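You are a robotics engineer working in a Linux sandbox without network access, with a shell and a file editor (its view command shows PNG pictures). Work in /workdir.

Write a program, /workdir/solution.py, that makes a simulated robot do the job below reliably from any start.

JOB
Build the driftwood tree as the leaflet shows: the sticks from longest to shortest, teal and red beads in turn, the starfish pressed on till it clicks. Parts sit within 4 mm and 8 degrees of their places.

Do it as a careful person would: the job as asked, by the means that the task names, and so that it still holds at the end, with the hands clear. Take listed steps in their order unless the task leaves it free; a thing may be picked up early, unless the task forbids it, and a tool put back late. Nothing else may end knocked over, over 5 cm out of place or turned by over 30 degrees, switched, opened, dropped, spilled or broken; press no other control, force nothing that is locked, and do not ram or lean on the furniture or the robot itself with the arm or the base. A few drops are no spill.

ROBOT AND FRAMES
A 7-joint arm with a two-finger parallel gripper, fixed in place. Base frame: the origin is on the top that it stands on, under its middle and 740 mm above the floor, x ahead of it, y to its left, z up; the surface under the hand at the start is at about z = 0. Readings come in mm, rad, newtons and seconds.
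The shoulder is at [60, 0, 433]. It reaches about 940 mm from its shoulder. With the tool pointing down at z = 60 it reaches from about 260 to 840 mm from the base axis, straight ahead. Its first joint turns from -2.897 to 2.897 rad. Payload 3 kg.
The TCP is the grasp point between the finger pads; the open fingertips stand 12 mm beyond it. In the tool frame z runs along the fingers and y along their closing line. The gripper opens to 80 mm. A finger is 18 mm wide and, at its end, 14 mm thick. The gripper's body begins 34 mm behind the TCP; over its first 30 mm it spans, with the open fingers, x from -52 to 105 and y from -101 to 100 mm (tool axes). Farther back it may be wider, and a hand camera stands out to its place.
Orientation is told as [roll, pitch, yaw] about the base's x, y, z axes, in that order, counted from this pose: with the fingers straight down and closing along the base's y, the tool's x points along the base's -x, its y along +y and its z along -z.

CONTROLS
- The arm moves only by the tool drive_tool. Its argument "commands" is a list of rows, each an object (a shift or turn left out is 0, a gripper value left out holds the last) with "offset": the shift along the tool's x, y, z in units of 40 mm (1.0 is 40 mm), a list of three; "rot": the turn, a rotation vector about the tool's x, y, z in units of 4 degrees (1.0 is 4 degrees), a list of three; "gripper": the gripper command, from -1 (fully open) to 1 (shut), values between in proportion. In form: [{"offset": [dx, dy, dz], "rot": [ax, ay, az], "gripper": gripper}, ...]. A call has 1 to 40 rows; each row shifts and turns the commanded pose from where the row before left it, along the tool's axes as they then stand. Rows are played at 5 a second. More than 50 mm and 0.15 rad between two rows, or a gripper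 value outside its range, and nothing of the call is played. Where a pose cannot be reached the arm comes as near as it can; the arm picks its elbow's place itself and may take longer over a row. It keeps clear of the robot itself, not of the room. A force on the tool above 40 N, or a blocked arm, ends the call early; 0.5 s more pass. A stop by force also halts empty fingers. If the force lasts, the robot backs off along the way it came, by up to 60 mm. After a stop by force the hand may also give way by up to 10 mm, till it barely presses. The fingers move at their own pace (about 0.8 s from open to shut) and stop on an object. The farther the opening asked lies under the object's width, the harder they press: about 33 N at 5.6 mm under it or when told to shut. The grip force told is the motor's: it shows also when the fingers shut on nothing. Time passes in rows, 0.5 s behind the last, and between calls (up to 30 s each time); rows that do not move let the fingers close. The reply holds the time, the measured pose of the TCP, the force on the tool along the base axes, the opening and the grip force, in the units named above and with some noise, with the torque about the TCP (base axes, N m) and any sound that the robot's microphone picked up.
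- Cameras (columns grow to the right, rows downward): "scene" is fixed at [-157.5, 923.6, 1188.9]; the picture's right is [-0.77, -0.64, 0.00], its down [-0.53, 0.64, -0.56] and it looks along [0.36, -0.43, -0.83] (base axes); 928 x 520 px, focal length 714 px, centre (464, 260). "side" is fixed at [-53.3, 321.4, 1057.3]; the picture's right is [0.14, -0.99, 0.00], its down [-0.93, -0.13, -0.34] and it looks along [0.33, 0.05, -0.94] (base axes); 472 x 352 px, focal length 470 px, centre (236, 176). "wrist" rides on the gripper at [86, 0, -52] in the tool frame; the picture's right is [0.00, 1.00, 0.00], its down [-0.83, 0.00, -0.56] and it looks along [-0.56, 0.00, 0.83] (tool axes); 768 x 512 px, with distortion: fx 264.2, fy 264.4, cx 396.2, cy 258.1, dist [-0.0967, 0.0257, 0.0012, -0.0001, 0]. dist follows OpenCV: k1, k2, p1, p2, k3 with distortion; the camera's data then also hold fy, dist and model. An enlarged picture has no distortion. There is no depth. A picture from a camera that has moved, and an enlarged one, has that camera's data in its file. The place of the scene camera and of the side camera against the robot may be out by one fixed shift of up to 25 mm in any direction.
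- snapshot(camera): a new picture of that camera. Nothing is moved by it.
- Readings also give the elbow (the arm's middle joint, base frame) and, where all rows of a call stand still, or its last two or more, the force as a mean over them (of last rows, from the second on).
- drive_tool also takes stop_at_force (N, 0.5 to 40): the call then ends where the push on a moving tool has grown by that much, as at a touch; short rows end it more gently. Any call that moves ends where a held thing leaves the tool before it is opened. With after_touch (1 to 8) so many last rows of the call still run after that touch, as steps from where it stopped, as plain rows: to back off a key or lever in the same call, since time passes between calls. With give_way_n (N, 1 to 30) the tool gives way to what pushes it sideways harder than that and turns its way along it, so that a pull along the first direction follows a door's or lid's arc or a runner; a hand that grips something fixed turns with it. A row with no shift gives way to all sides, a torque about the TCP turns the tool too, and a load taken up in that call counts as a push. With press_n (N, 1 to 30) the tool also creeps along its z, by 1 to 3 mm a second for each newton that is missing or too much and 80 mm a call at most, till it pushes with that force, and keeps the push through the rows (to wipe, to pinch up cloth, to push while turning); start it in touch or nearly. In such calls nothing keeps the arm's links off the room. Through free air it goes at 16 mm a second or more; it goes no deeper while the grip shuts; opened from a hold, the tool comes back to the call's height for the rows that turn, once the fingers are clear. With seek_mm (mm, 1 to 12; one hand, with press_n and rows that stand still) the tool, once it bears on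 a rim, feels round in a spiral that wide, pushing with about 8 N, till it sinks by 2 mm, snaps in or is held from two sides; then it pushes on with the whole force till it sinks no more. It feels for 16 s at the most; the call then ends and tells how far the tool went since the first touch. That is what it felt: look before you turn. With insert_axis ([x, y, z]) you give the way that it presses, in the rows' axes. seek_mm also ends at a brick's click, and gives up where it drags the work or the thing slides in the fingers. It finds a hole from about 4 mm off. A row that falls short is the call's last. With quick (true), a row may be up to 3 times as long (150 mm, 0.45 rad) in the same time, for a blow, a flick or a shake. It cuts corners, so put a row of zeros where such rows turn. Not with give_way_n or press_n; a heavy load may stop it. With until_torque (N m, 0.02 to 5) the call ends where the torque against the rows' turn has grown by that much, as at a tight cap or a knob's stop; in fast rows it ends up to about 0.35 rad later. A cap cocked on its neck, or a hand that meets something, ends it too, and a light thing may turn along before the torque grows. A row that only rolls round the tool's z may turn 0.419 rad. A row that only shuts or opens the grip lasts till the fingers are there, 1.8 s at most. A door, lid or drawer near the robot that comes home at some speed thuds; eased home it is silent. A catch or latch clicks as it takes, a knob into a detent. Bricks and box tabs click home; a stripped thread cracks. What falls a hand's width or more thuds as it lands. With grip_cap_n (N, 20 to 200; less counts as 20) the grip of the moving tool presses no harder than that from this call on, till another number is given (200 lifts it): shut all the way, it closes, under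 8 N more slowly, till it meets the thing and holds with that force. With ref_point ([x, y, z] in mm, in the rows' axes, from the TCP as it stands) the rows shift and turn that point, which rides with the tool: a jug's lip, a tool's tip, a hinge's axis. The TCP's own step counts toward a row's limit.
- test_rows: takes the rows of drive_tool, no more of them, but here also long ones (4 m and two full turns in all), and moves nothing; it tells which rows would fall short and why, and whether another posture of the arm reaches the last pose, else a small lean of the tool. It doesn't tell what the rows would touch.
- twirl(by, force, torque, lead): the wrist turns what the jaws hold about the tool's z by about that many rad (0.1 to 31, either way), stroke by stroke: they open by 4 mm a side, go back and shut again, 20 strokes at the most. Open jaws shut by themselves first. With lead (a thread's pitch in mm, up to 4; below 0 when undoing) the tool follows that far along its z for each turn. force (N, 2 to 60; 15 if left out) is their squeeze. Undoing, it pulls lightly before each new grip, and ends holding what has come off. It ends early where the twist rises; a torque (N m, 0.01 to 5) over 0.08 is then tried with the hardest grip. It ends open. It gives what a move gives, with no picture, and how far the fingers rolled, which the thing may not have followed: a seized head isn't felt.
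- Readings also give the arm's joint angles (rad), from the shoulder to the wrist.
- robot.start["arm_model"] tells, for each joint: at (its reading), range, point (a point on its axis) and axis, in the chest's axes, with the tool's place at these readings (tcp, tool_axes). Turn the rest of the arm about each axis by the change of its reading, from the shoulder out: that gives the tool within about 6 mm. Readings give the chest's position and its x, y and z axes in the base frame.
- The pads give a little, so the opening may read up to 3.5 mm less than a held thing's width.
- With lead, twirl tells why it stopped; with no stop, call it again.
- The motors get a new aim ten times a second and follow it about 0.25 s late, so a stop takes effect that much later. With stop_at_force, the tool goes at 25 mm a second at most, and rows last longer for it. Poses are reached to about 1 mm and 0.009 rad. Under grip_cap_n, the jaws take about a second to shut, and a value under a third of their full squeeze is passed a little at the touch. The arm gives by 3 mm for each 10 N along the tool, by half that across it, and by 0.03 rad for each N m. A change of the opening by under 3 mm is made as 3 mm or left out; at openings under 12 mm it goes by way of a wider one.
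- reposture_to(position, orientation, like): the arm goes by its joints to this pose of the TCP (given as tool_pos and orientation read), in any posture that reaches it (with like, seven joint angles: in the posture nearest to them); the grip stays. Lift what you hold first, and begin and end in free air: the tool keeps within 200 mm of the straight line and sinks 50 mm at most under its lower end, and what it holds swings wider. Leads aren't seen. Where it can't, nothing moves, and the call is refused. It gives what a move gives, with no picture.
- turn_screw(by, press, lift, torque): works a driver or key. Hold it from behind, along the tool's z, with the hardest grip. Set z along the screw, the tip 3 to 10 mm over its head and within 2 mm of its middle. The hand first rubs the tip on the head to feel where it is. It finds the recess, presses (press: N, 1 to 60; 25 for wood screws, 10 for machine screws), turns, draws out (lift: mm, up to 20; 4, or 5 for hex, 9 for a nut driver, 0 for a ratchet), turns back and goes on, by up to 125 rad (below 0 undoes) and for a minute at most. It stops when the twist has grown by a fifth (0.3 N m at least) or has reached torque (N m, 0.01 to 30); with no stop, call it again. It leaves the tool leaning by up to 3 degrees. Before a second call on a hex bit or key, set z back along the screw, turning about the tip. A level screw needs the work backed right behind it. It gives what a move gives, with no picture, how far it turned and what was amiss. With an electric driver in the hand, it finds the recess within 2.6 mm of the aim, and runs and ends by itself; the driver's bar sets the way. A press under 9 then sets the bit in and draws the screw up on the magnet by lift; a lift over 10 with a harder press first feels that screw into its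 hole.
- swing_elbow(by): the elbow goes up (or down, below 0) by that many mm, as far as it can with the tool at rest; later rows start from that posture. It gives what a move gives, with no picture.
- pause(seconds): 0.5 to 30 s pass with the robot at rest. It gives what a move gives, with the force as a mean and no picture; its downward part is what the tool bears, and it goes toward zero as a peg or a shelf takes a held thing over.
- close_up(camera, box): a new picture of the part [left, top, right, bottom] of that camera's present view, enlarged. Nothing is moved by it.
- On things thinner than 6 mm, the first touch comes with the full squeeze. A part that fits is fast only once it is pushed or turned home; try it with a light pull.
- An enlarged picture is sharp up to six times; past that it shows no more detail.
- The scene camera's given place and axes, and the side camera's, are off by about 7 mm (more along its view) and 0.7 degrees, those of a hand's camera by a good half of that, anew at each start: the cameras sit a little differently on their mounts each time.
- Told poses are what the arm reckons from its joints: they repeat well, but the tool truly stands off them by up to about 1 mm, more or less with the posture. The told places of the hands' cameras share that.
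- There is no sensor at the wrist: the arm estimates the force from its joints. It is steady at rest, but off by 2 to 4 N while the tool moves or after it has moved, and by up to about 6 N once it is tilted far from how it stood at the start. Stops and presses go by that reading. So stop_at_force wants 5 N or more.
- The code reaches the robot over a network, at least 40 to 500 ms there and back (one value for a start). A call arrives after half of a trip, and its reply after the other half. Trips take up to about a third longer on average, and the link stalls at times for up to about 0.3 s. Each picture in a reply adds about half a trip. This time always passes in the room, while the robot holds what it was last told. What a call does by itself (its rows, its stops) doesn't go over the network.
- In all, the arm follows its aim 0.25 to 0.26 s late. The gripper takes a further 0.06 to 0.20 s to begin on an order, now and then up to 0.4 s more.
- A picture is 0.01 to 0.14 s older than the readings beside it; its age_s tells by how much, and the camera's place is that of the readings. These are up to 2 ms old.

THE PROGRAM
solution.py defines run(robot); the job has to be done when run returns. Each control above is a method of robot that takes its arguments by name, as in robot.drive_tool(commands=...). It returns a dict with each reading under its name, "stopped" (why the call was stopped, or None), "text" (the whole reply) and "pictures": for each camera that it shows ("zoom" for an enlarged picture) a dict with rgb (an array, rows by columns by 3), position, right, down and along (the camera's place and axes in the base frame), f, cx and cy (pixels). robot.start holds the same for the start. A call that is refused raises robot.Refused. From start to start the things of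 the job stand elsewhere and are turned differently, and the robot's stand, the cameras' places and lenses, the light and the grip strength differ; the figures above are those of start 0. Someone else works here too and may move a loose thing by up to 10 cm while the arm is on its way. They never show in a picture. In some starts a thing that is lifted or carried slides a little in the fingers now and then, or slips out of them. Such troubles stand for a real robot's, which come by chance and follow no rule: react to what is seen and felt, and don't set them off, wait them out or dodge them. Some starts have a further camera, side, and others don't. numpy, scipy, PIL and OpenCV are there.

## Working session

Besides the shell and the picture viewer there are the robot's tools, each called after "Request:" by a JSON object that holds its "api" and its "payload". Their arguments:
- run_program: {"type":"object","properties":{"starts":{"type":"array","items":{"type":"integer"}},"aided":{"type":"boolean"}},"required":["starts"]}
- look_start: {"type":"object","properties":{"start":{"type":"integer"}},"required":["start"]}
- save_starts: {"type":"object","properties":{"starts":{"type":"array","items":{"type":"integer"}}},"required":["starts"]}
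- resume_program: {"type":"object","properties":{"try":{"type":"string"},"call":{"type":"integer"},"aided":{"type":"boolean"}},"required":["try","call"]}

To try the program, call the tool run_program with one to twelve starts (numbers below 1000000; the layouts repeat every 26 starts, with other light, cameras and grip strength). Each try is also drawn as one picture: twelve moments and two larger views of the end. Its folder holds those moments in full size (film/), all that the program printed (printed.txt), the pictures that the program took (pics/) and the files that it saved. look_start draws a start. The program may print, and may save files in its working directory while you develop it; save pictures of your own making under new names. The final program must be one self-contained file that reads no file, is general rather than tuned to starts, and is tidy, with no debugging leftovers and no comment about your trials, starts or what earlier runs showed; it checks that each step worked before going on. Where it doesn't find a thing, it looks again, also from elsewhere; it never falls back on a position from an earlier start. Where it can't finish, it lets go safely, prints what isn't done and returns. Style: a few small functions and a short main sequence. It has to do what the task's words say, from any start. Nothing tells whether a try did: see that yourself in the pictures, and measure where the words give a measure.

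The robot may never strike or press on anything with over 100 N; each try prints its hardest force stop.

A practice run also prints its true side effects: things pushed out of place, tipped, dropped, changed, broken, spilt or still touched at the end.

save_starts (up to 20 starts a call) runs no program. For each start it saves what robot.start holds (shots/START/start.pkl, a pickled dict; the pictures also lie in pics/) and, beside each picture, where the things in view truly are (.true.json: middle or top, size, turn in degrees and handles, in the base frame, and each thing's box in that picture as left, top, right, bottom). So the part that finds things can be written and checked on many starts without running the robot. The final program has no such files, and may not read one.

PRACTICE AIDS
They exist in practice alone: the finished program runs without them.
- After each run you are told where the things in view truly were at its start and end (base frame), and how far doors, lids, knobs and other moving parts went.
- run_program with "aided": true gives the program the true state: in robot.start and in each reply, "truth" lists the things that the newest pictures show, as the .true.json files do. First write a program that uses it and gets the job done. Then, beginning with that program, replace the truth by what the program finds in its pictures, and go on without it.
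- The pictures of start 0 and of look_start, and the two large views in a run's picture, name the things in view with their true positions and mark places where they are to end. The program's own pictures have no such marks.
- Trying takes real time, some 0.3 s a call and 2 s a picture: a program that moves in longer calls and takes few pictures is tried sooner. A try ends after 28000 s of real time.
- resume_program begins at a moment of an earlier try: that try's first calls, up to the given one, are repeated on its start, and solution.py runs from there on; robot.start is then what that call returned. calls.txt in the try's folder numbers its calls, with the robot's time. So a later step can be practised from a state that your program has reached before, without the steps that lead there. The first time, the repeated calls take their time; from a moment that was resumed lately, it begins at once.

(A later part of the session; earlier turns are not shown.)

View /workdir/view/ends046b.png

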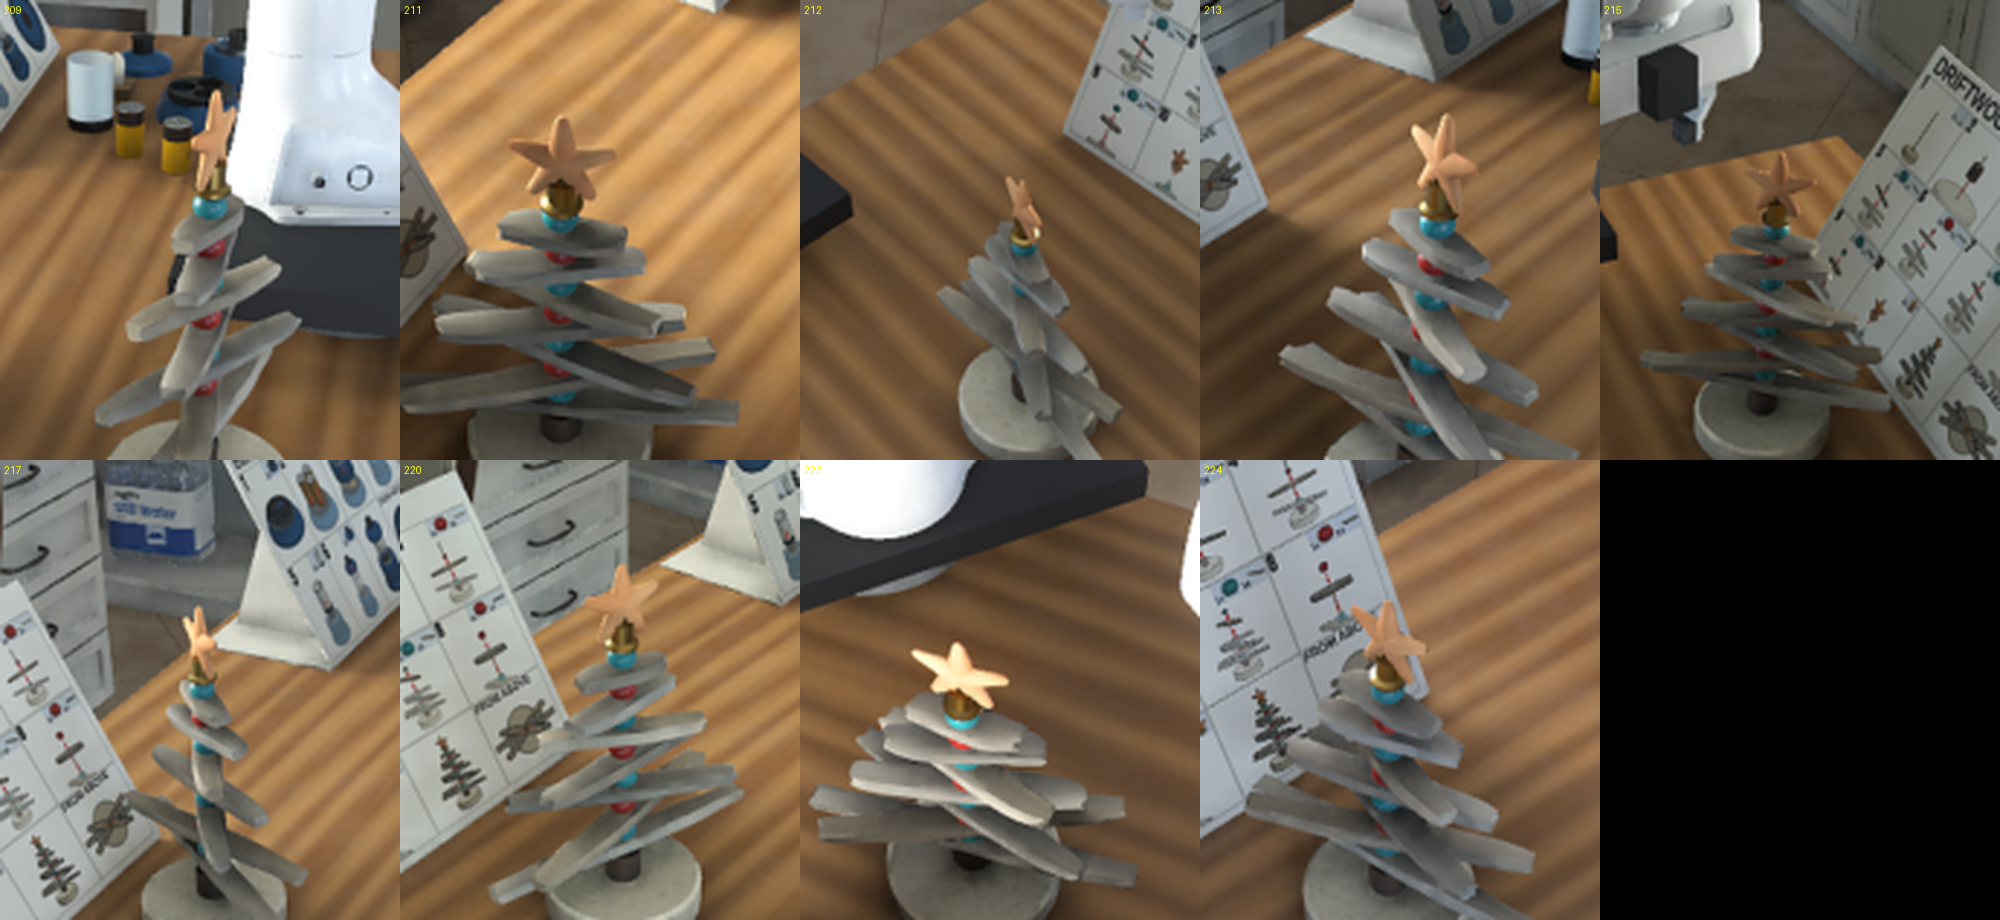

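View /workdir/view/z226.png

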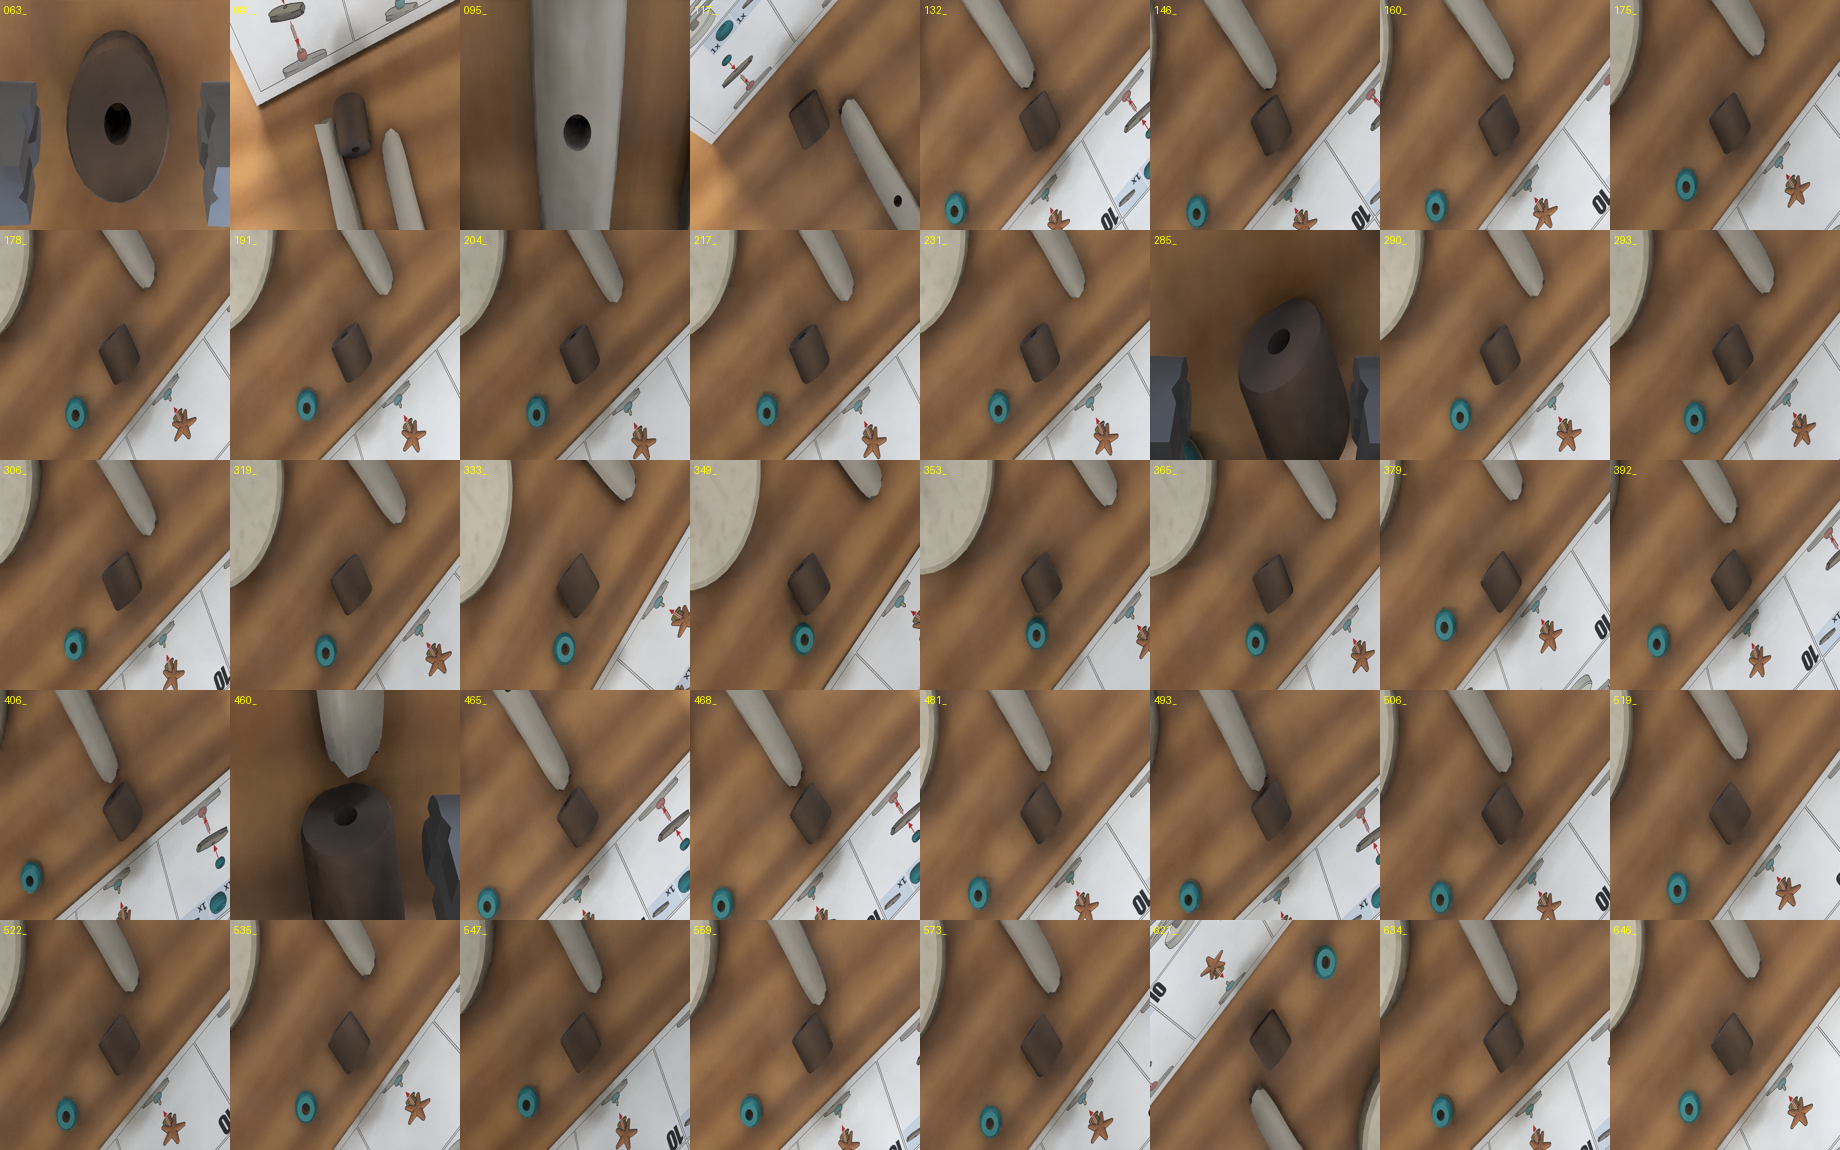

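```bash
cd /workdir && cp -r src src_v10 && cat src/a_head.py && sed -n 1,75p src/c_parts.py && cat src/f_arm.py
```

```text
"""Builds the driftwood tree: trunk, sticks and beads in turn, starfish on top.

Lengths are in mm and angles in degrees, joint angles aside. A pose is a 4 x 4
matrix in the base frame. A part's own frame lies at the lower mouth of its hole,
with z along the hole and x along a stick or across the starfish's plane.
"""
from collections import Counter
from copy import copy
from dataclasses import dataclass, field, replace
from functools import partial
from itertools import islice, product

import cv2
import numpy as np
from numpy.linalg import inv
from scipy import ndimage
from scipy.optimize import least_squares
from scipy.spatial.transform import Rotation

# The kit in the leaflet's order: FAN maps the sticks' lengths to their angles from above.
FAN = {258: 2, 228: 23, 198: -18, 168: 13, 138: -20, 108: 15, 78: -3}
BEADS = ("teal", "red") * 3 + ("teal",)
STEPS = [("trunk", 0), *(step for length, bead in zip(FAN, BEADS) for step in (("stick", length), (bead, 0))),
         ("star", 0)]
HEIGHT = {"stand": 35.0, "trunk": 28.0, "stick": 15.0, "teal": 13.2, "red": 13.2, "star": 68.0}
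WIDTH = {"stand": 140.0, "trunk": 31.0, "stick": 28.0, "teal": 22.0, "red": 22.0, "star": 68.0}
TINT = {"stick": (-0.25, -0.28, 0.1), "trunk": (-0.14, -0.22, -0.11),
        "teal": (-0.83, -0.37, 0.02), "red": (0.48, -0.25, -0.03)}
BEAD = (8.4, 0), (10.6, 3.1), (11.35, 6.6), (10.6, 10.1), (8.4, 13.2)
PROFILE = {"trunk": ((15.7, 0), (15.05, 28)), "teal": BEAD, "red": BEAD}
HOLE_RADIUS, ROD_RADIUS, ROD_TOP = 4.12, 3.0, 275.0

X, Y, Z = np.eye(3)
DOWN = np.diag([-1.0, 1.0, -1.0])
SHOULDER = np.array([60.0, 0.0])


class Trouble(Exception):
    """A step did not work."""


# ---------------------------------------------------------------- geometry

def turn(axis, degrees):
    return Rotation.from_euler(axis, degrees, degrees=True).as_matrix()


def spin(vector):
    return Rotation.from_rotvec(vector, degrees=True).as_matrix()


def facing(yaw, tilt):
    """A tool orientation; a positive tilt raises the camera's side of the hand."""
    return turn("z", yaw) @ DOWN @ turn("y", tilt)


def frame(position, rotation=np.eye(3)):
    return np.vstack([np.column_stack([rotation, position]), [0, 0, 0, 1]])


def carry(pose, points):
    return points @ np.swapaxes(pose[..., :3, :3], -1, -2) + pose[..., None, :3, 3]


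def heading(degrees):
    return np.stack([np.cos(np.radians(degrees)), np.sin(np.radians(degrees))], -1)


def bearing(vector):
    return np.degrees(np.arctan2(vector[..., 1], vector[..., 0]))


def wrap(degrees, period=360):
    return (degrees + period / 2) % period - period / 2


def at_height(xy, z):
    xy, z = np.broadcast_arrays(xy, np.asarray(z)[..., None])
    return np.concatenate([xy, z[..., :1]], -1)


def norm(vectors):
    return np.sqrt(np.einsum("...i,...i->...", vectors, vectors))


def unit(vectors):
    return vectors / norm(vectors)[..., None]


def square(middle, half, step):
    """A grid of points around the middle."""
    ticks = np.arange(-half, half + step / 2, step)
    return middle + np.stack(np.meshgrid(ticks, ticks, indexing="ij"), -1)


def along(corners, step):
    """Points on the line through the corners, at most a step apart."""
    corners = np.array(corners, float)
    legs = [np.linspace(a, b, int(norm(b - a) / step) + 1, False) for a, b in zip(corners, corners[1:])]
    return np.concatenate(legs + [corners[-1:]])


@dataclass(eq=False)
class Part:
    """A thing of the kit. lying: the starfish is on its face. toppled: another part is on its side."""
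    kind: str
    xy: np.ndarray
    yaw: float = 0.0
    length: float = 0.0
    lying: bool = False
    toppled: bool = False
    failures: int = 0
    moves: int = 0

    def attitude(self):
        """Its pose against the spot of the table that it rests on."""
        if self.toppled:
            return frame([0, HEIGHT[self.kind] / 2, WIDTH[self.kind] / 2 - 1], turn("x", 90))
        return frame(12.8 * self.lying * Z, turn("y", 99 * self.lying))

    def pose(self):
        return frame(at_height(self.xy, 0), turn("z", self.yaw)) @ self.attitude()

    def bulk(self):
        """The room that it takes: two ends, a radius around the line between them, and a height."""
        ahead, across, radius = heading(self.yaw), heading(self.yaw + 90), WIDTH[self.kind] / 2
        if self.lying:
            return self.xy + np.outer([32, 33], ahead), radius + 1, 26
        if self.kind == "star":
            return self.xy + np.outer([-21, 21], across), 13, HEIGHT["star"]
        ends = self.xy + np.outer([-1, 1], ahead) * max(self.length / 2 - 11, 0)
        return ends, radius, 2 * radius if self.toppled else HEIGHT[self.kind]


# ---------------------------------------------------------------- finding the parts

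def hollowness(light, step):
    """By how much each spot of a grid is darker than all of a ring around it."""
    ring = np.rint(heading(np.arange(0, 360, 30)) * 6.8 / step).astype(int)
    return np.min([np.roll(light, shift, (0, 1)) for shift in ring], 0) - light


def dark_spots(plan):
    """The middles of all spots that are dark like a hole."""
    depth = hollowness(cv2.GaussianBlur(plan.light, (0, 0), 0.8), plan.STEP)
    peaks = (depth == ndimage.maximum_filter(depth, 9)) & (depth > 0.4) & plan.seen
    for xy in plan.grid()[peaks & (cv2.blur(np.float32(plan.wood), (41, 41)) > 0.2)]:
        patch = square(xy, 6, plan.STEP)
        weight = np.maximum(plan.at(depth, patch) - 0.4 * plan.at(depth, xy), 0)
        yield np.tensordot(weight, patch) / weight.sum()


def greyish(plan, xy):
    return (norm(plan.at(plan.tint, xy)[..., :2] - TINT["stick"][:2]) < 0.19) & plan.at(plan.seen, xy)


def stick_at(plan, xy):
    """Direction and length of the stick that has its hole here, or None."""
    yaws, out = np.arange(0, 360, 2), np.arange(9, 150, 1.5)
    ahead, across = heading(yaws)[:, None, None], heading(yaws + 90)[:, None, None]
    strips = xy + ahead * out[:, None, None] + across * np.array([-5, 0, 5])[:, None]
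    share = ndimage.uniform_filter1d(greyish(plan, strips).mean(-1), 5, axis=1)
    run = np.cumprod(share > 0.3, 1)
    both = (run * share).sum(1).reshape(2, -1)
    best = np.argmax(ndimage.gaussian_filter1d(both.min(0) + 0.3 * both.max(0), 1.5, mode="wrap"))
    ends = out[0] + 1.5 * run.sum(1)[[best, best + 90]]
    sides = xy + ahead[best] * np.linspace(-1, 1, 15)[:, None, None] * ends.min() + across[best] * [[-22], [22]]
    if ends.min() < 30 or plan.at(plan.wood, sides).mean() < 0.5:
        return None
    body = square(0, ends.min() - 6, plan.STEP).reshape(-1, 2)
    body = body[np.abs(body @ heading(yaws[best] + 90)) < 19]
    body = body[greyish(plan, xy + body)]
    beyond = xy + heading(yaws[[best, best + 90]]) * (ends + np.array([[7], [10], [13]]))[..., None]
    ends = ends[plan.at(plan.wood, beyond).all(0)]
    length = 2 * ends.mean() - 4 if len(ends) and np.ptp(ends) < 12 else 0
    return (bearing(np.linalg.eigh(np.cov(body.T))[1][:, 1]), length) if length < 280 else None


def parts_in(plan):
    """The trunk, beads and sticks that a picture shows; a length of 0 is not known."""
    ring, found = heading(np.arange(0, 360, 20)), []
    for xy in dark_spots(plan):
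        tints = plan.at(plan.tint, xy + 7 * ring)
        misfit = {kind: np.median(norm(tints - TINT[kind])) / norm(np.array(TINT[kind])) for kind in TINT}
        kind = min(misfit, key=misfit.get)
        if misfit[kind] > 0.5:
            continue
        if kind == "stick":
            shape = stick_at(plan, xy)
        else:
            shape = (0, 0) if plan.at(plan.wood, xy + (WIDTH[kind] / 2 + 10) * ring).mean() > 0.5 else None
        if shape:
            found.append(Part(kind, plan.view.onto(at_height(xy, plan.LEVEL), HEIGHT[kind]), *shape))
    return found


def patches_like(plan, part, free):
    """The part, toppled, at each patch of its colour and size that lies on free spots and has wood around it."""
    colour, grid = np.array(TINT[part.kind]), plan.grid()
    labels, _ = ndimage.label(ndimage.binary_opening(free & plan.seen & (norm(plan.tint - colour) < norm(colour) / 2)))
    for label, box in enumerate(ndimage.find_objects(labels), 1):
        middle, size, angle = cv2.minAreaRect(np.float32(grid[box][labels[box] == label]))
        corners = cv2.boxPoints((middle, np.add(size, 18), angle))[[0, 1, 2, 3, 0]]
        if (-4 < min(size) - HEIGHT[part.kind] < 14 and -0.2 < max(size) / (part.length or WIDTH[part.kind]) - 1 < 0.3
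                and plan.at(plan.wood, along(corners, 4)).mean() > 0.62):
            yield replace(part, xy=np.array(middle), yaw=angle + 90 * (size[1] > size[0]), toppled=True)


def relief(left, right):
# ---------------------------------------------------------------- the arm

class Chain:
    """The arm's kinematics, for many postures at once."""

    def __init__(self, start):
        model, chest = start["arm_model"], np.array(start["chest position"])
        self.at, (self.low, self.high) = np.array(model["at"]), np.array(model["range"]).T
        self.points, self.axes = model["point"] + chest, unit(np.array(model["axis"]))
        self.tool = frame(model["tcp"] + chest, Rotation.from_matrix(np.transpose(model["tool_axes"])).as_matrix())

    def forward(self, joints):
        """The tool's poses, and a point and the direction of each joint's axis."""
        pose, points, axes = np.tile(np.eye(4), (len(joints), 1, 1)), [], []
        for point, axis, angles in zip(self.points, self.axes, (joints - self.at).T):
            points.append(pose[:, :3] @ np.append(point, 1))
            axes.append(pose[:, :3, :3] @ axis)
            pose[:, :3, :3] = pose[:, :3, :3] @ Rotation.from_rotvec(np.outer(angles, axis)).as_matrix()
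            pose[:, :3, 3] = points[-1] - pose[:, :3, :3] @ point
        return pose @ self.tool, np.stack(points, 1), np.stack(axes, 1)

    def inverse(self, poses, joints=None):
        """Joint angles for the poses, with the elbow up and the joints off their limits; and which are reached."""
        if joints is None:
            azimuth, _, yaw = np.radians(polar(poses).T[:3])
            joints = np.outer(azimuth, np.eye(7)[0]) - np.outer(yaw, np.eye(7)[6]) + (0, 0.3, 0, 2, 0, 0.8, 0)
        for round_ in range(30):
            now, points, axes = self.forward(joints)
            twist = Rotation.from_matrix(poses[:, :3, :3] @ now[:, :3, :3].swapaxes(1, 2)).as_rotvec()
            error = np.hstack([(poses - now)[:, :3, 3] / 300, twist])[..., None]
            effect = np.concatenate([np.cross(axes, now[:, None, :3, 3] - points) / 300, axes], 2)
            undo = effect @ inv(effect.swapaxes(1, 2) @ effect + 1e-3 * np.eye(6))
            pull = np.clip(joints, self.low + 0.4, self.high - 0.4) - joints * (1, 1, 1.3, 1, 1, 1, 1)
            pull = pull[..., None] * 0.3 * (round_ < 24)
            step = (pull + undo @ (error - effect.swapaxes(1, 2) @ pull))[..., 0]
            step /= np.maximum(1, np.abs(step).max(1, keepdims=True) / 0.4)
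            joints = np.clip(joints + step, self.low + 0.06, self.high - 0.06)
        return joints, norm(error[..., 0]) < 3e-3

    def bulk(self, joints):
        """Points on the undersides of balls that cover the wrist and the forearm; a straight wrist lets it roll."""
        tool, points, axes = self.forward(joints)
        balls = [(tool[:, :3, 3] - back * tool[:, :3, 2], 50) for back in (180, 238)]
        balls += [(points[:, 5] - back * axes[:, 4] + side * axes[:, 5], radius) for back, side, radius in (
            (0, -3, 54), (0, 38, 54), (0, 79, 54), (65, 80, 38), (115, 75, 38), (165, 55, 46), (210, 0, 62), (290, 0, 62))]
        roll = np.clip(30 - 150 * joints[:, 5:6], 0, 45) * np.cross(axes[:, 4], axes[:, 5])
        balls += [(points[:, 5] + 72 * axes[:, 5] + side * roll, 54) for side in (-1, 1)]
        share = np.linspace(0, 1, 110)
        bowl = at_height(np.sqrt(share)[:, None] * heading(137.5 * np.arange(110)), -np.sqrt(1 - share))
        return np.concatenate([middle[:, None] + radius * bowl for middle, radius in balls], 1)


def polar(poses):
    """Azimuth and distance from the shoulder, yaw against the azimuth, tilt and height."""
    out = poses[..., :2, 3] - SHOULDER
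    yaw = wrap(bearing(poses[..., :2, 1]) - bearing(out) - 135) + 45
    tilt = np.degrees(np.arctan2(poses[..., 2, 0], -poses[..., 2, 2]))
    return np.stack([bearing(out), norm(out), yaw, tilt, poses[..., 2, 3]], -1)


def posed(azimuth, distance, yaw, tilt, z):
    return frame(at_height(SHOULDER + distance * heading(azimuth), z), facing(azimuth + yaw, tilt))


def raised(pose, z=None):
    """The pose at another height; by default high enough to pass over everything."""
    z = 365 + max(0, -100 * pose[2, 0] - 10) if z is None else z
    return frame(at_height(pose[:2, 3], z), pose[:3, :3])


class Arm:
    """Moves the hand and takes its pictures."""

    def __init__(self, robot):
        self.robot, self.chain, self.mount = robot, Chain(robot.start), np.eye(4)
        self.load, self.way_out = None, []
        self.lens = View(robot.start["pictures"]["wrist"], 80, self.mount)
        self.note(robot.start)

    def note(self, reply):
        self.pose = frame(reply["tool_pos"], Rotation.from_euler("xyz", reply["orientation"]).as_matrix() @ DOWN)
        self.joints, self.gap, self.reply = np.array(reply["joint angles"]), reply["finger_gap"], reply

    def rows(self, poses, step, angle):
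        rows = []
        for last, pose in zip([self.pose, *poses], poses):
            change = inv(last) @ pose
            shift, twist = change[:3, 3], Rotation.from_matrix(change[:3, :3]).as_rotvec(degrees=True)
            count = int(max(norm(shift) / step, norm(twist) / angle)) + 1
            rows += [{"offset": list(spin(-twist * k / count) @ shift / count / 40), "rot": list(twist / count / 4)}
                     for k in range(count)]
        return rows

    def reaches(self, *poses):
        return "would fall short" not in self.robot.test_rows(commands=self.rows(poses, 2000, 90))["text"]

    def move(self, *poses, step=35, **options):
        """Goes through the poses in straight lines; tells whether nothing stopped it."""
        rows = self.rows(poses, step, 7)
        for first in range(0, len(rows), 40):
            self.note(self.robot.drive_tool(commands=rows[first:first + 40], **options))
            if self.reply["stopped"]:
                return False
        return True

    def go(self, *poses, **options):
        if not self.move(*poses, **options):
            raise Trouble(f"the arm was stopped: {self.reply['stopped']}")

    def settle(self, pose):
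        """Goes to the pose as exactly as the arm can tell."""
        for _ in range(4):
            self.go(pose)
            if norm((pose - self.pose)[:3, 3]) < 0.35:
                return

    def withdraw(self):
        """Goes up to the travelling height, by the way that it came down."""
        way = [pose for pose in self.way_out if pose[2, 3] > self.pose[2, 3]]
        if way or self.pose[2, 3] < raised(self.pose)[2, 3] - 10:
            self.go(*way or [raised(self.pose)], step=25)
        self.way_out = []

    def travel(self, pose, joints=None):
        """Swings about the shoulder, high over the table, and arrives in the wanted posture."""
        self.withdraw()
        scale = np.array([10, 1, 5, 5, 1])
        corners = along([polar(self.pose) * scale, polar(pose) * scale], 34)[1:-1] / scale
        self.go(*(posed(*corner) for corner in corners), pose)
        joints = self.chain.inverse(pose[None])[0][0] if joints is None else joints
        if np.abs(joints - self.joints).max() > 0.12 or norm((pose - self.pose)[:3, 3]) > 5:
            angles = Rotation.from_matrix(pose[:3, :3] @ DOWN).as_euler("xyz")
            try:
                self.note(self.robot.reposture_to(position=list(pose[:3, 3]), orientation=list(angles), like=list(joints)))
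            except self.robot.Refused:
                pass

    def grip(self, gap):
        self.note(self.robot.drive_tool(commands=[{"gripper": float(1 - min(gap, 80) / 40)}]))

    def lost_load(self):
        return self.gap < self.load[1].width - 5

    def release(self):
        self.grip(self.load[1].opening)
        self.load = None

    def view(self):
        return View(self.robot.snapshot(camera="wrist")["pictures"]["wrist"], self.gap, self.mount)

    def close_view(self, point, radius):
        """An enlarged view of everything within the radius of a point."""
        point = carry(self.lens.tool @ inv(self.pose), point)[0]
        half = np.clip(self.lens.picture["f"] * radius / ((point - self.lens.eye) @ self.lens.axes[:, 2]), 45, 250)
        size, half = np.array(self.lens.rgb.shape[1::-1]), half * np.array([1.5, 1])
        middle = np.clip(self.lens.project(point), half, size - half)
        box = [int(side) for side in (*(middle - half), *(middle + half))]
        return View(self.robot.close_up(camera="wrist", box=box)["pictures"]["zoom"], self.gap, self.mount)
```

```bash
cd /workdir && cat src/debug.py | cut -c1-260; cat t33.py | head -50; cat build.sh mk.sh; cat x_base.txt; grep -n "def outline_fit" -A28 src/d_fit.py; grep -n "def patches_like" -A28 src/*.py
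```

```text
# ---- dev logging (not part of the final program)
import pickle, time, traceback
cv2.setNumThreads(1)
LOG = {"views": [], "calls": [], "truth": {}}
OUT = open("debug.txt", "w")
ARM = []
def short(x):
    if isinstance(x, Part): return f"<{x.kind}{int(x.length) or ''} {np.round(x.xy,1)} {x.yaw:.0f}{' lying' if x.lying else ''}{' toppled' if x.toppled else ''}>"
    if isinstance(x, Grasp):
        t = inv(x.hold); return f"<grasp at {np.round(t[:3,3],1)} rv {np.round(Rotation.from_matrix(DOWN@t[:3,:3]).as_rotvec(degrees=True),1)} w {x.width:.1f}>"
    if isinstance(x, np.ndarray) and x.shape == (4, 4): return f"<pose {np.round(x[:3,3],1)} {np.round(polar(x)[2:4])}>"
    if isinstance(x, np.ndarray): return str(np.round(x, 2))
    if isinstance(x, (tuple, list)): return "(" + ", ".join(map(short, x[:3] if len(x) < 4 else x[:1])) + ")"
    if isinstance(x, float): return f"{x:.2f}"
    return str(x)[:90] if isinstance(x, (str, int, bool, np.bool_, type(None))) else ""
def say(*a):
    print(f"{ARM[0].reply['clock'] if ARM else 0:7.1f}", *a, file=OUT, flush=True)
def traced(name, keep=False):
    f = globals()[name]
    def g(*a, **k):
        t = time.process_time()
        try:
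            r = f(*a, **k)
        except Trouble as e:
            say(name, "TROUBLE", e); raise
        say(name, short([x for x in a if isinstance(x, (Part, str))]), "->", short(r), f"[{time.process_time()-t:.1f}s, view {len(LOG['views'])-1}]")
        return r
    globals()[name] = g
for _n in ("survey", "true_mount", "best_direction", "look_at", "measured", "first_reachable", "pick", "put_down", "held", "rod_fit", "enter", "press_home", "slide_out", "touch_down", "thread", "add", "star_in", "sits", "move_aside", "recover", "set_upright", 
    if _n in globals(): traced(_n)
_fit = fit
def fit(views, shape, pose, slack, reaches):
    r = _fit(views, shape, pose, slack, reaches)
    say("   fit share %.2f shift %s turn %s" % (r[1], np.round((r[0]-pose)[:3,3],2), np.round(Rotation.from_matrix(r[0][:3,:3]@pose[:3,:3].T).as_rotvec(degrees=True),1)))
    LOG["calls"].append(("fit", len(LOG["views"]) - 1, len(views), pose, r[0], [v.project(seen_outline(shape, r[0], v)[0]) for v in views]))
    return r
def _keep(f):
    def g(self, *a):
        v = f(self, *a); p = dict(v.picture); p["rgb"] = cv2.imencode(".jpg", p["rgb"], [1, 97])[1]
        LOG["views"].append((p, v.gap, self.mount, self.pose)); return v
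    return g
Arm.view, Arm.close_view = _keep(Arm.view), _keep(Arm.close_view)
_note = Arm.note
def note(self, reply):
    ARM[:] = [self]; _note(self, reply)
    if reply["clock"] > 2700: raise RuntimeError("too long")
    if any(f.name == "press_home" for f in traceback.extract_stack()): say("   press", reply["tool_pos"], reply["wrist_force"])
    if reply.get("stopped") or reply.get("heard") or "short" in reply["text"]:
        say("   reply", reply.get("stopped"), reply.get("heard"), reply["tool_pos"], reply["wrist_force"], reply["finger_gap"], [l for l in reply["text"].split("\n") if "short" in l][:1])
Arm.note = note
_stock = Table.take_stock
def take_stock(self, *a):
    r = _stock(self, *a); say("stock", r, short(self.stand), " ".join(map(short, self.parts))); LOG.setdefault("tables", []).append(([vars(p).copy() for p in self.parts], vars(self.stand).copy(), np.float16(self.clutter))); return r
Table.take_stock = take_stock
class Proxy:
    def __init__(self, r): self._r = r
    def __getattr__(self, n):
        f = getattr(self._r, n)
        if n not in ("snapshot", "close_up"): return f
        def g(**k):
            r = f(**k); LOG["truth"][len(LOG["views"])] = r.get("truth"); return r
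        return g
def verdict(robot):
    T = robot.snapshot(camera="scene").get("truth"); LOG["end"] = T
    if not T: return
    T = T["things"] if isinstance(T, dict) else T
    st = [t for t in T if "stand" in t["name"]][0]
    on = sorted((t for t in T if t is not st and norm(np.subtract(t["centre"], st["centre"])[:2]) < 6), key=lambda t: t["centre"][2])
    d = [wrap(t["yaw"] - FAN[min(FAN, key=lambda l: abs(l - t["size"][0]))] - TABLE[0].direction, 180) for t in on if "stick" in t["name"]]
    print("on rod", len(on), "top", on and on[-1]["foot_top_z"], "fan errors", np.round(d).astype(int), "tilt", max([t["tilt"] for t in on] or [0]))
TABLE = []
_init = Table.__init__
def init(self): _init(self); TABLE.append(self)
Table.__init__ = init
_run = run
def run(robot):
    try:
        _run(Proxy(robot)); verdict(robot)
    except Exception:
        say(traceback.format_exc()); print(traceback.format_exc()[-400:])
    finally:
        LOG["start"] = {k: v for k, v in robot.start.items() if k != "pictures"}
        pickle.dump(LOG, open("log.pkl", "wb"))
import dev,lg,numpy as np,sys,time,glob,re,multiprocessing as mp,cv2
cv2.setNumThreads(1)
C=dev.code(); from cur import *
runs={}
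for d in sorted(glob.glob('runs/0[34]*')):
    if d[5:8] in('041',): continue
    try:
        L=lg.log(d[5:])
        if L.get('tables') and len(L['tables'][0][0])==16: runs[int(d.split('start')[1])%26]=d[5:]
    except Exception: pass
def one(k):
    L=lg.log(runs[k]); chain=Chain(L['start'])
    parts,stand,cl=L['tables'][0]
    table=Table(); table.parts,table.stand,table.clutter=[Part(**p) for p in parts],Part(**stand),np.float32(cl); table.proven[:]=1
    table.direction=best_direction(chain,table)
    out=[]
    for p in blocked_parts(chain,table):
        o=next(table_options(chain,table,p,turned(p,5),rough_grasps(p)),None)
        t=''
        if not o:
            o=next(slide_options(chain,table,p),None); t=f" {np.round(p.xy)} n{len(table.neighbours(p))} "+(f"slide {np.round(o[0].xy-p.xy)} z{o[2][0][2,3]:.0f}" if o else 'NONE')
        out.append(f"{p.kind}{int(p.length) or ''}{t}")
    return k,runs[k],table.direction,out
with mp.Pool(2) as pool:
    for r in pool.imap(one,(0,3,4,5,7,8,9,10,12,13,16,17,20,21,22,23,24)): print(*r,flush=True)
cat src/[a-z]_*.py > solution.py
[ "$1" = dev ] && cat src/debug.py >> solution.py
python3 -c "import ast;ast.parse(open('solution.py').read())"
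# usage: mk.sh file  -> solution.py = src + file (own run)
cat src/[a-z]_*.py $1 > solution.py
115:def outline_fit(view, spot):
116-    """How well the starfish or a round part fits a view near this spot of the table, and the spot where it does."""
117-    shape = star_outline if spot.kind == "star" else partial(silhouette if spot.toppled else upright_outline, spot.kind)
118-    pose, share = fit([view], shape, spot.pose(), np.array([4, 4, 0.3, 3, 3, 6]), (4, 2, 1))
119-    spot = replace(spot, yaw=bearing((pose @ inv(spot.attitude()))[:2, 0]))
120-    meant, found = carry(np.array([spot.pose(), pose]), HEIGHT[spot.kind] / 2 * Z)[:, 0]
121-    return share, replace(spot, xy=spot.xy + view.onto(found, meant[2]) - meant[:2])
122-
123-
124-def stick_yaw(view, length, place):
125-    """The direction of the stick that lies on top at this place, by its two long edges."""
126-    def contrast(pose):
127-        points, across, _ = seen_outline(shape, pose, view)
128-        logs = view.logs(points + np.multiply.outer(range(-3, 4), across))
129-        return np.minimum(norm(logs[2:] - logs[:-2]).max(0), 0.2).mean()
130-
131-    shape = partial(stick_outline, length)
132-    pose = max((frame(place, turn("z", yaw)) for yaw in range(0, 180, 2)), key=contrast)
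133-    return bearing(fit([view], shape, pose, np.array([1, 1, 0, 0, 0, 8]), (4, 3))[0][:2, 0])
134-
135-
136-def stand_in(plan):
137-    """The stone as a pale disc with a round edge and wood around it, or None."""
138-    grey = np.float32(plan.seen & (norm(plan.tint - TINT["stick"]) < 0.2))[::2, ::2]
139-    eye, grid, found = plan.view.eye, plan.grid()[::2, ::2], []
140-    size = (eye[2] - plan.LEVEL) / (eye[2] - HEIGHT["stand"])
141-    radius = norm(square(0, 105 * size, 2 * plan.STEP)) / size
142-    disc, rim, ring = (np.float32(mask / mask.sum()) for mask in
143-                       (radius < 66, (radius > 70) & (radius < 76), (radius > 85) & (radius < 100)))
src/c_parts.py:63:def patches_like(plan, part, free):
src/c_parts.py-64-    """The part, toppled, at each patch of its colour and size that lies on free spots and has wood around it."""
src/c_parts.py-65-    colour, grid = np.array(TINT[part.kind]), plan.grid()
src/c_parts.py-66-    labels, _ = ndimage.label(ndimage.binary_opening(free & plan.seen & (norm(plan.tint - colour) < norm(colour) / 2)))
src/c_parts.py-67-    for label, box in enumerate(ndimage.find_objects(labels), 1):
src/c_parts.py-68-        middle, size, angle = cv2.minAreaRect(np.float32(grid[box][labels[box] == label]))
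src/c_parts.py-69-        corners = cv2.boxPoints((middle, np.add(size, 18), angle))[[0, 1, 2, 3, 0]]
src/c_parts.py-70-        if (-4 < min(size) - HEIGHT[part.kind] < 14 and -0.2 < max(size) / (part.length or WIDTH[part.kind]) - 1 < 0.3
src/c_parts.py-71-                and plan.at(plan.wood, along(corners, 4)).mean() > 0.62):
src/c_parts.py-72-            yield replace(part, xy=np.array(middle), yaw=angle + 90 * (size[1] > size[0]), toppled=True)
src/c_parts.py-73-
src/c_parts.py-74-
src/c_parts.py-75-def relief(left, right):
src/c_parts.py-76-    """Points above the table, from two views that lie side by side."""
src/c_parts.py-77-    base, focal = right.eye - left.eye, 240
src/c_parts.py-78-    ahead = left.axes[:, 2] - base * (left.axes[:, 2] @ base) / (base @ base)
src/c_parts.py-79-    axes = np.stack([base, np.cross(ahead, base), ahead])
src/c_parts.py-80-    v, u = np.mgrid[-270:270, -480:420] / focal
src/c_parts.py-81-    rays = np.dstack([u, v, np.ones_like(u)]) @ unit(axes)
src/c_parts.py-82-    images = [np.uint8(np.clip(view.logs(view.eye + 100 * rays) * 70 - 140, 0, 255)) for view in (left, right)]
src/c_parts.py-83-    matcher = cv2.StereoSGBM_create(0, 64, 5, 600, 4800, 1, 63, 15, 120, 1, cv2.STEREO_SGBM_MODE_HH)
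src/c_parts.py-84-    shift = matcher.compute(*images) / 16
src/c_parts.py-85-    points = left.eye + rays * (focal * norm(base) / np.maximum(shift, 1))[..., None]
src/c_parts.py-86-    return points[(points[..., 2] > 45) & (points[..., 2] < 330) & left.sees(points) & right.sees(points)]
src/c_parts.py-87-
src/c_parts.py-88-cat: x_base.txt: No such file or directory
```

```bash
cd /workdir && ls x*.* 2>/dev/null; grep -l "def resumed" *.* 2>/dev/null; grep -n "for _n in" src/debug.py | cut -c200-; sed -n 1,60p src/d_fit.py; cat dbg.sh; cat ed.py
```

```text
x1.py
dd", "star_in", "sits", "move_aside", "recover", "set_upright", "straighten", "stick_yaw", "turn_back"):
# ---------------------------------------------------------------- outlines, as rows of point and direction

def circle(radius, z=0.0, count=48):
    angles = np.linspace(0, 360, count, False)
    return np.stack([at_height(radius * heading(angles), z), at_height(heading(angles + 90), 0)], 1)


def flanks(eye, spine, wide, thick):
    """The two visible edges of a limb whose sections have these half axes."""
    side = unit(np.cross(spine[-1] - spine[0], spine - eye))
    a, b = (wide * side).sum(1, keepdims=True), (thick * side).sum(1, keepdims=True)
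    reach = (wide * a + thick * b) / np.hypot(a, b)
    return np.concatenate([np.stack([edge, unit(np.gradient(edge, axis=0))], 1)
                           for edge in (spine + reach, (spine - reach)[::-1])])


SKIN = {kind: np.concatenate([circle(*ring)[:, 0] for ring in rings]) for kind, rings in PROFILE.items()}


def silhouette(kind, eye):
    """The edge of a bead or of the trunk against its background."""
    ray, rays = HEIGHT[kind] / 2 * Z - eye, SKIN[kind] - eye
    side = unit(np.cross(ray, Z))
    ways = heading(np.arange(0, 360, 2.5)) @ (side, np.cross(unit(ray), side))
    outmost = (rays * (ray @ ray / (rays @ ray))[:, None] @ ways.T).max(0)
    reach = outmost / np.maximum(ways[::3] @ ways.T, 1e-3)
    return np.stack([eye + ray + reach.min(1)[:, None] * ways[::3], np.cross(unit(ray), ways[reach.argmin(1)])], 1)


def upright_outline(kind, eye):
    """The upper mouth of the hole, and of a round part also the silhouette."""
    mouth = circle(HOLE_RADIUS, HEIGHT[kind])
    return np.concatenate([mouth, silhouette(kind, eye)]) if kind in PROFILE else mouth


def star_outline(eye):
    out, edges = np.linspace(16, 30, 6)[:, None], [circle(13, 0 if eye[2] < 0 else 1, 32)]
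    for arm in at_height(heading(np.arange(0, 360, 72)), 0)[:, ::-1]:
        across = np.cross(X, arm)
        edges += [flanks(eye, 34 * Z + out * arm, (11.6 - 0.25 * out) * across, (7.3 - 0.16 * out) * X),
                  [(34 * Z + 33.5 * arm, unit(np.cross(arm, eye - 34 * Z)))]]
    edges.append(flanks(eye, np.outer([9, 12, 15], Z), 8.5 * X, 8.5 * Y))
    return np.concatenate([*edges, circle(3.4 if eye[2] < -20 else 13, 0, 24)])


def stick_outline(length, eye):
    out = np.linspace(-1, 1, 21)[:, None] * (1 - 10 / length)
    return flanks(eye, out * length / 2 * X + 7.5 * Z, (13.5 - 4 * out ** 2) * Y, 7.5 * Z)


def seen_outline(shape, pose, view):
    """Points of a shape at this pose, and the way across its edge as the view shows it."""
    outline = shape(carry(inv(pose), view.eye)[0])
    points, directions = carry(pose, outline[:, 0]), outline[:, 1] @ pose[:3, :3].T
    return points, unit(np.cross(directions, points - view.eye)), directions


def edge_marks(view, shape, pose, reach):
    """The strongest edge within reach of each point of the outline, with a weight."""
    points, across, directions = seen_outline(shape, pose, view)
# usage: dbg.sh run t0 t1
awk -v a=$2 -v b=$3 '$1>=a && $1<=b' runs/$1/debug.txt | grep -vE "^ *[0-9.]+ (add|thread|enter|recover|move_aside|pick|held) TROUBLE|fit share (1.00|0.9)|(add|thread|enter) \(" | sed -E 's/; the commanded pose[a-zA-Z,'"'"' ]*//; s/np.float64//g; s/ \[[0-9.]+s, view/ [v/; s/the force on the tool changed by as much as was asked/touch/; s/(measured|held|pick) \(.*\) ->/\1/' | cut -c1-${4:-170}
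def sub(f,a,b):
    s=open('src/'+f).read(); assert s.count(a)==1,(f,a,s.count(a)); open('src/'+f,'w').write(s.replace(a,b))
def func(f,name,new):
    import re
    s=open('src/'+f).read(); m=re.search(r'^( *)def %s\('%name,s,re.M); ind=m[1]
    e=re.search(r'\n\n+(?=%s\S|\S)'%ind,s[m.start():]); end=m.start()+e.start() if e else len(s.rstrip('\n'))
    while e and s[m.start()+e.end():].startswith(ind+'    '): raise SystemExit('nested')
    open('src/'+f,'w').write(s[:m.start()]+new.strip('\n')+s[end:])
```

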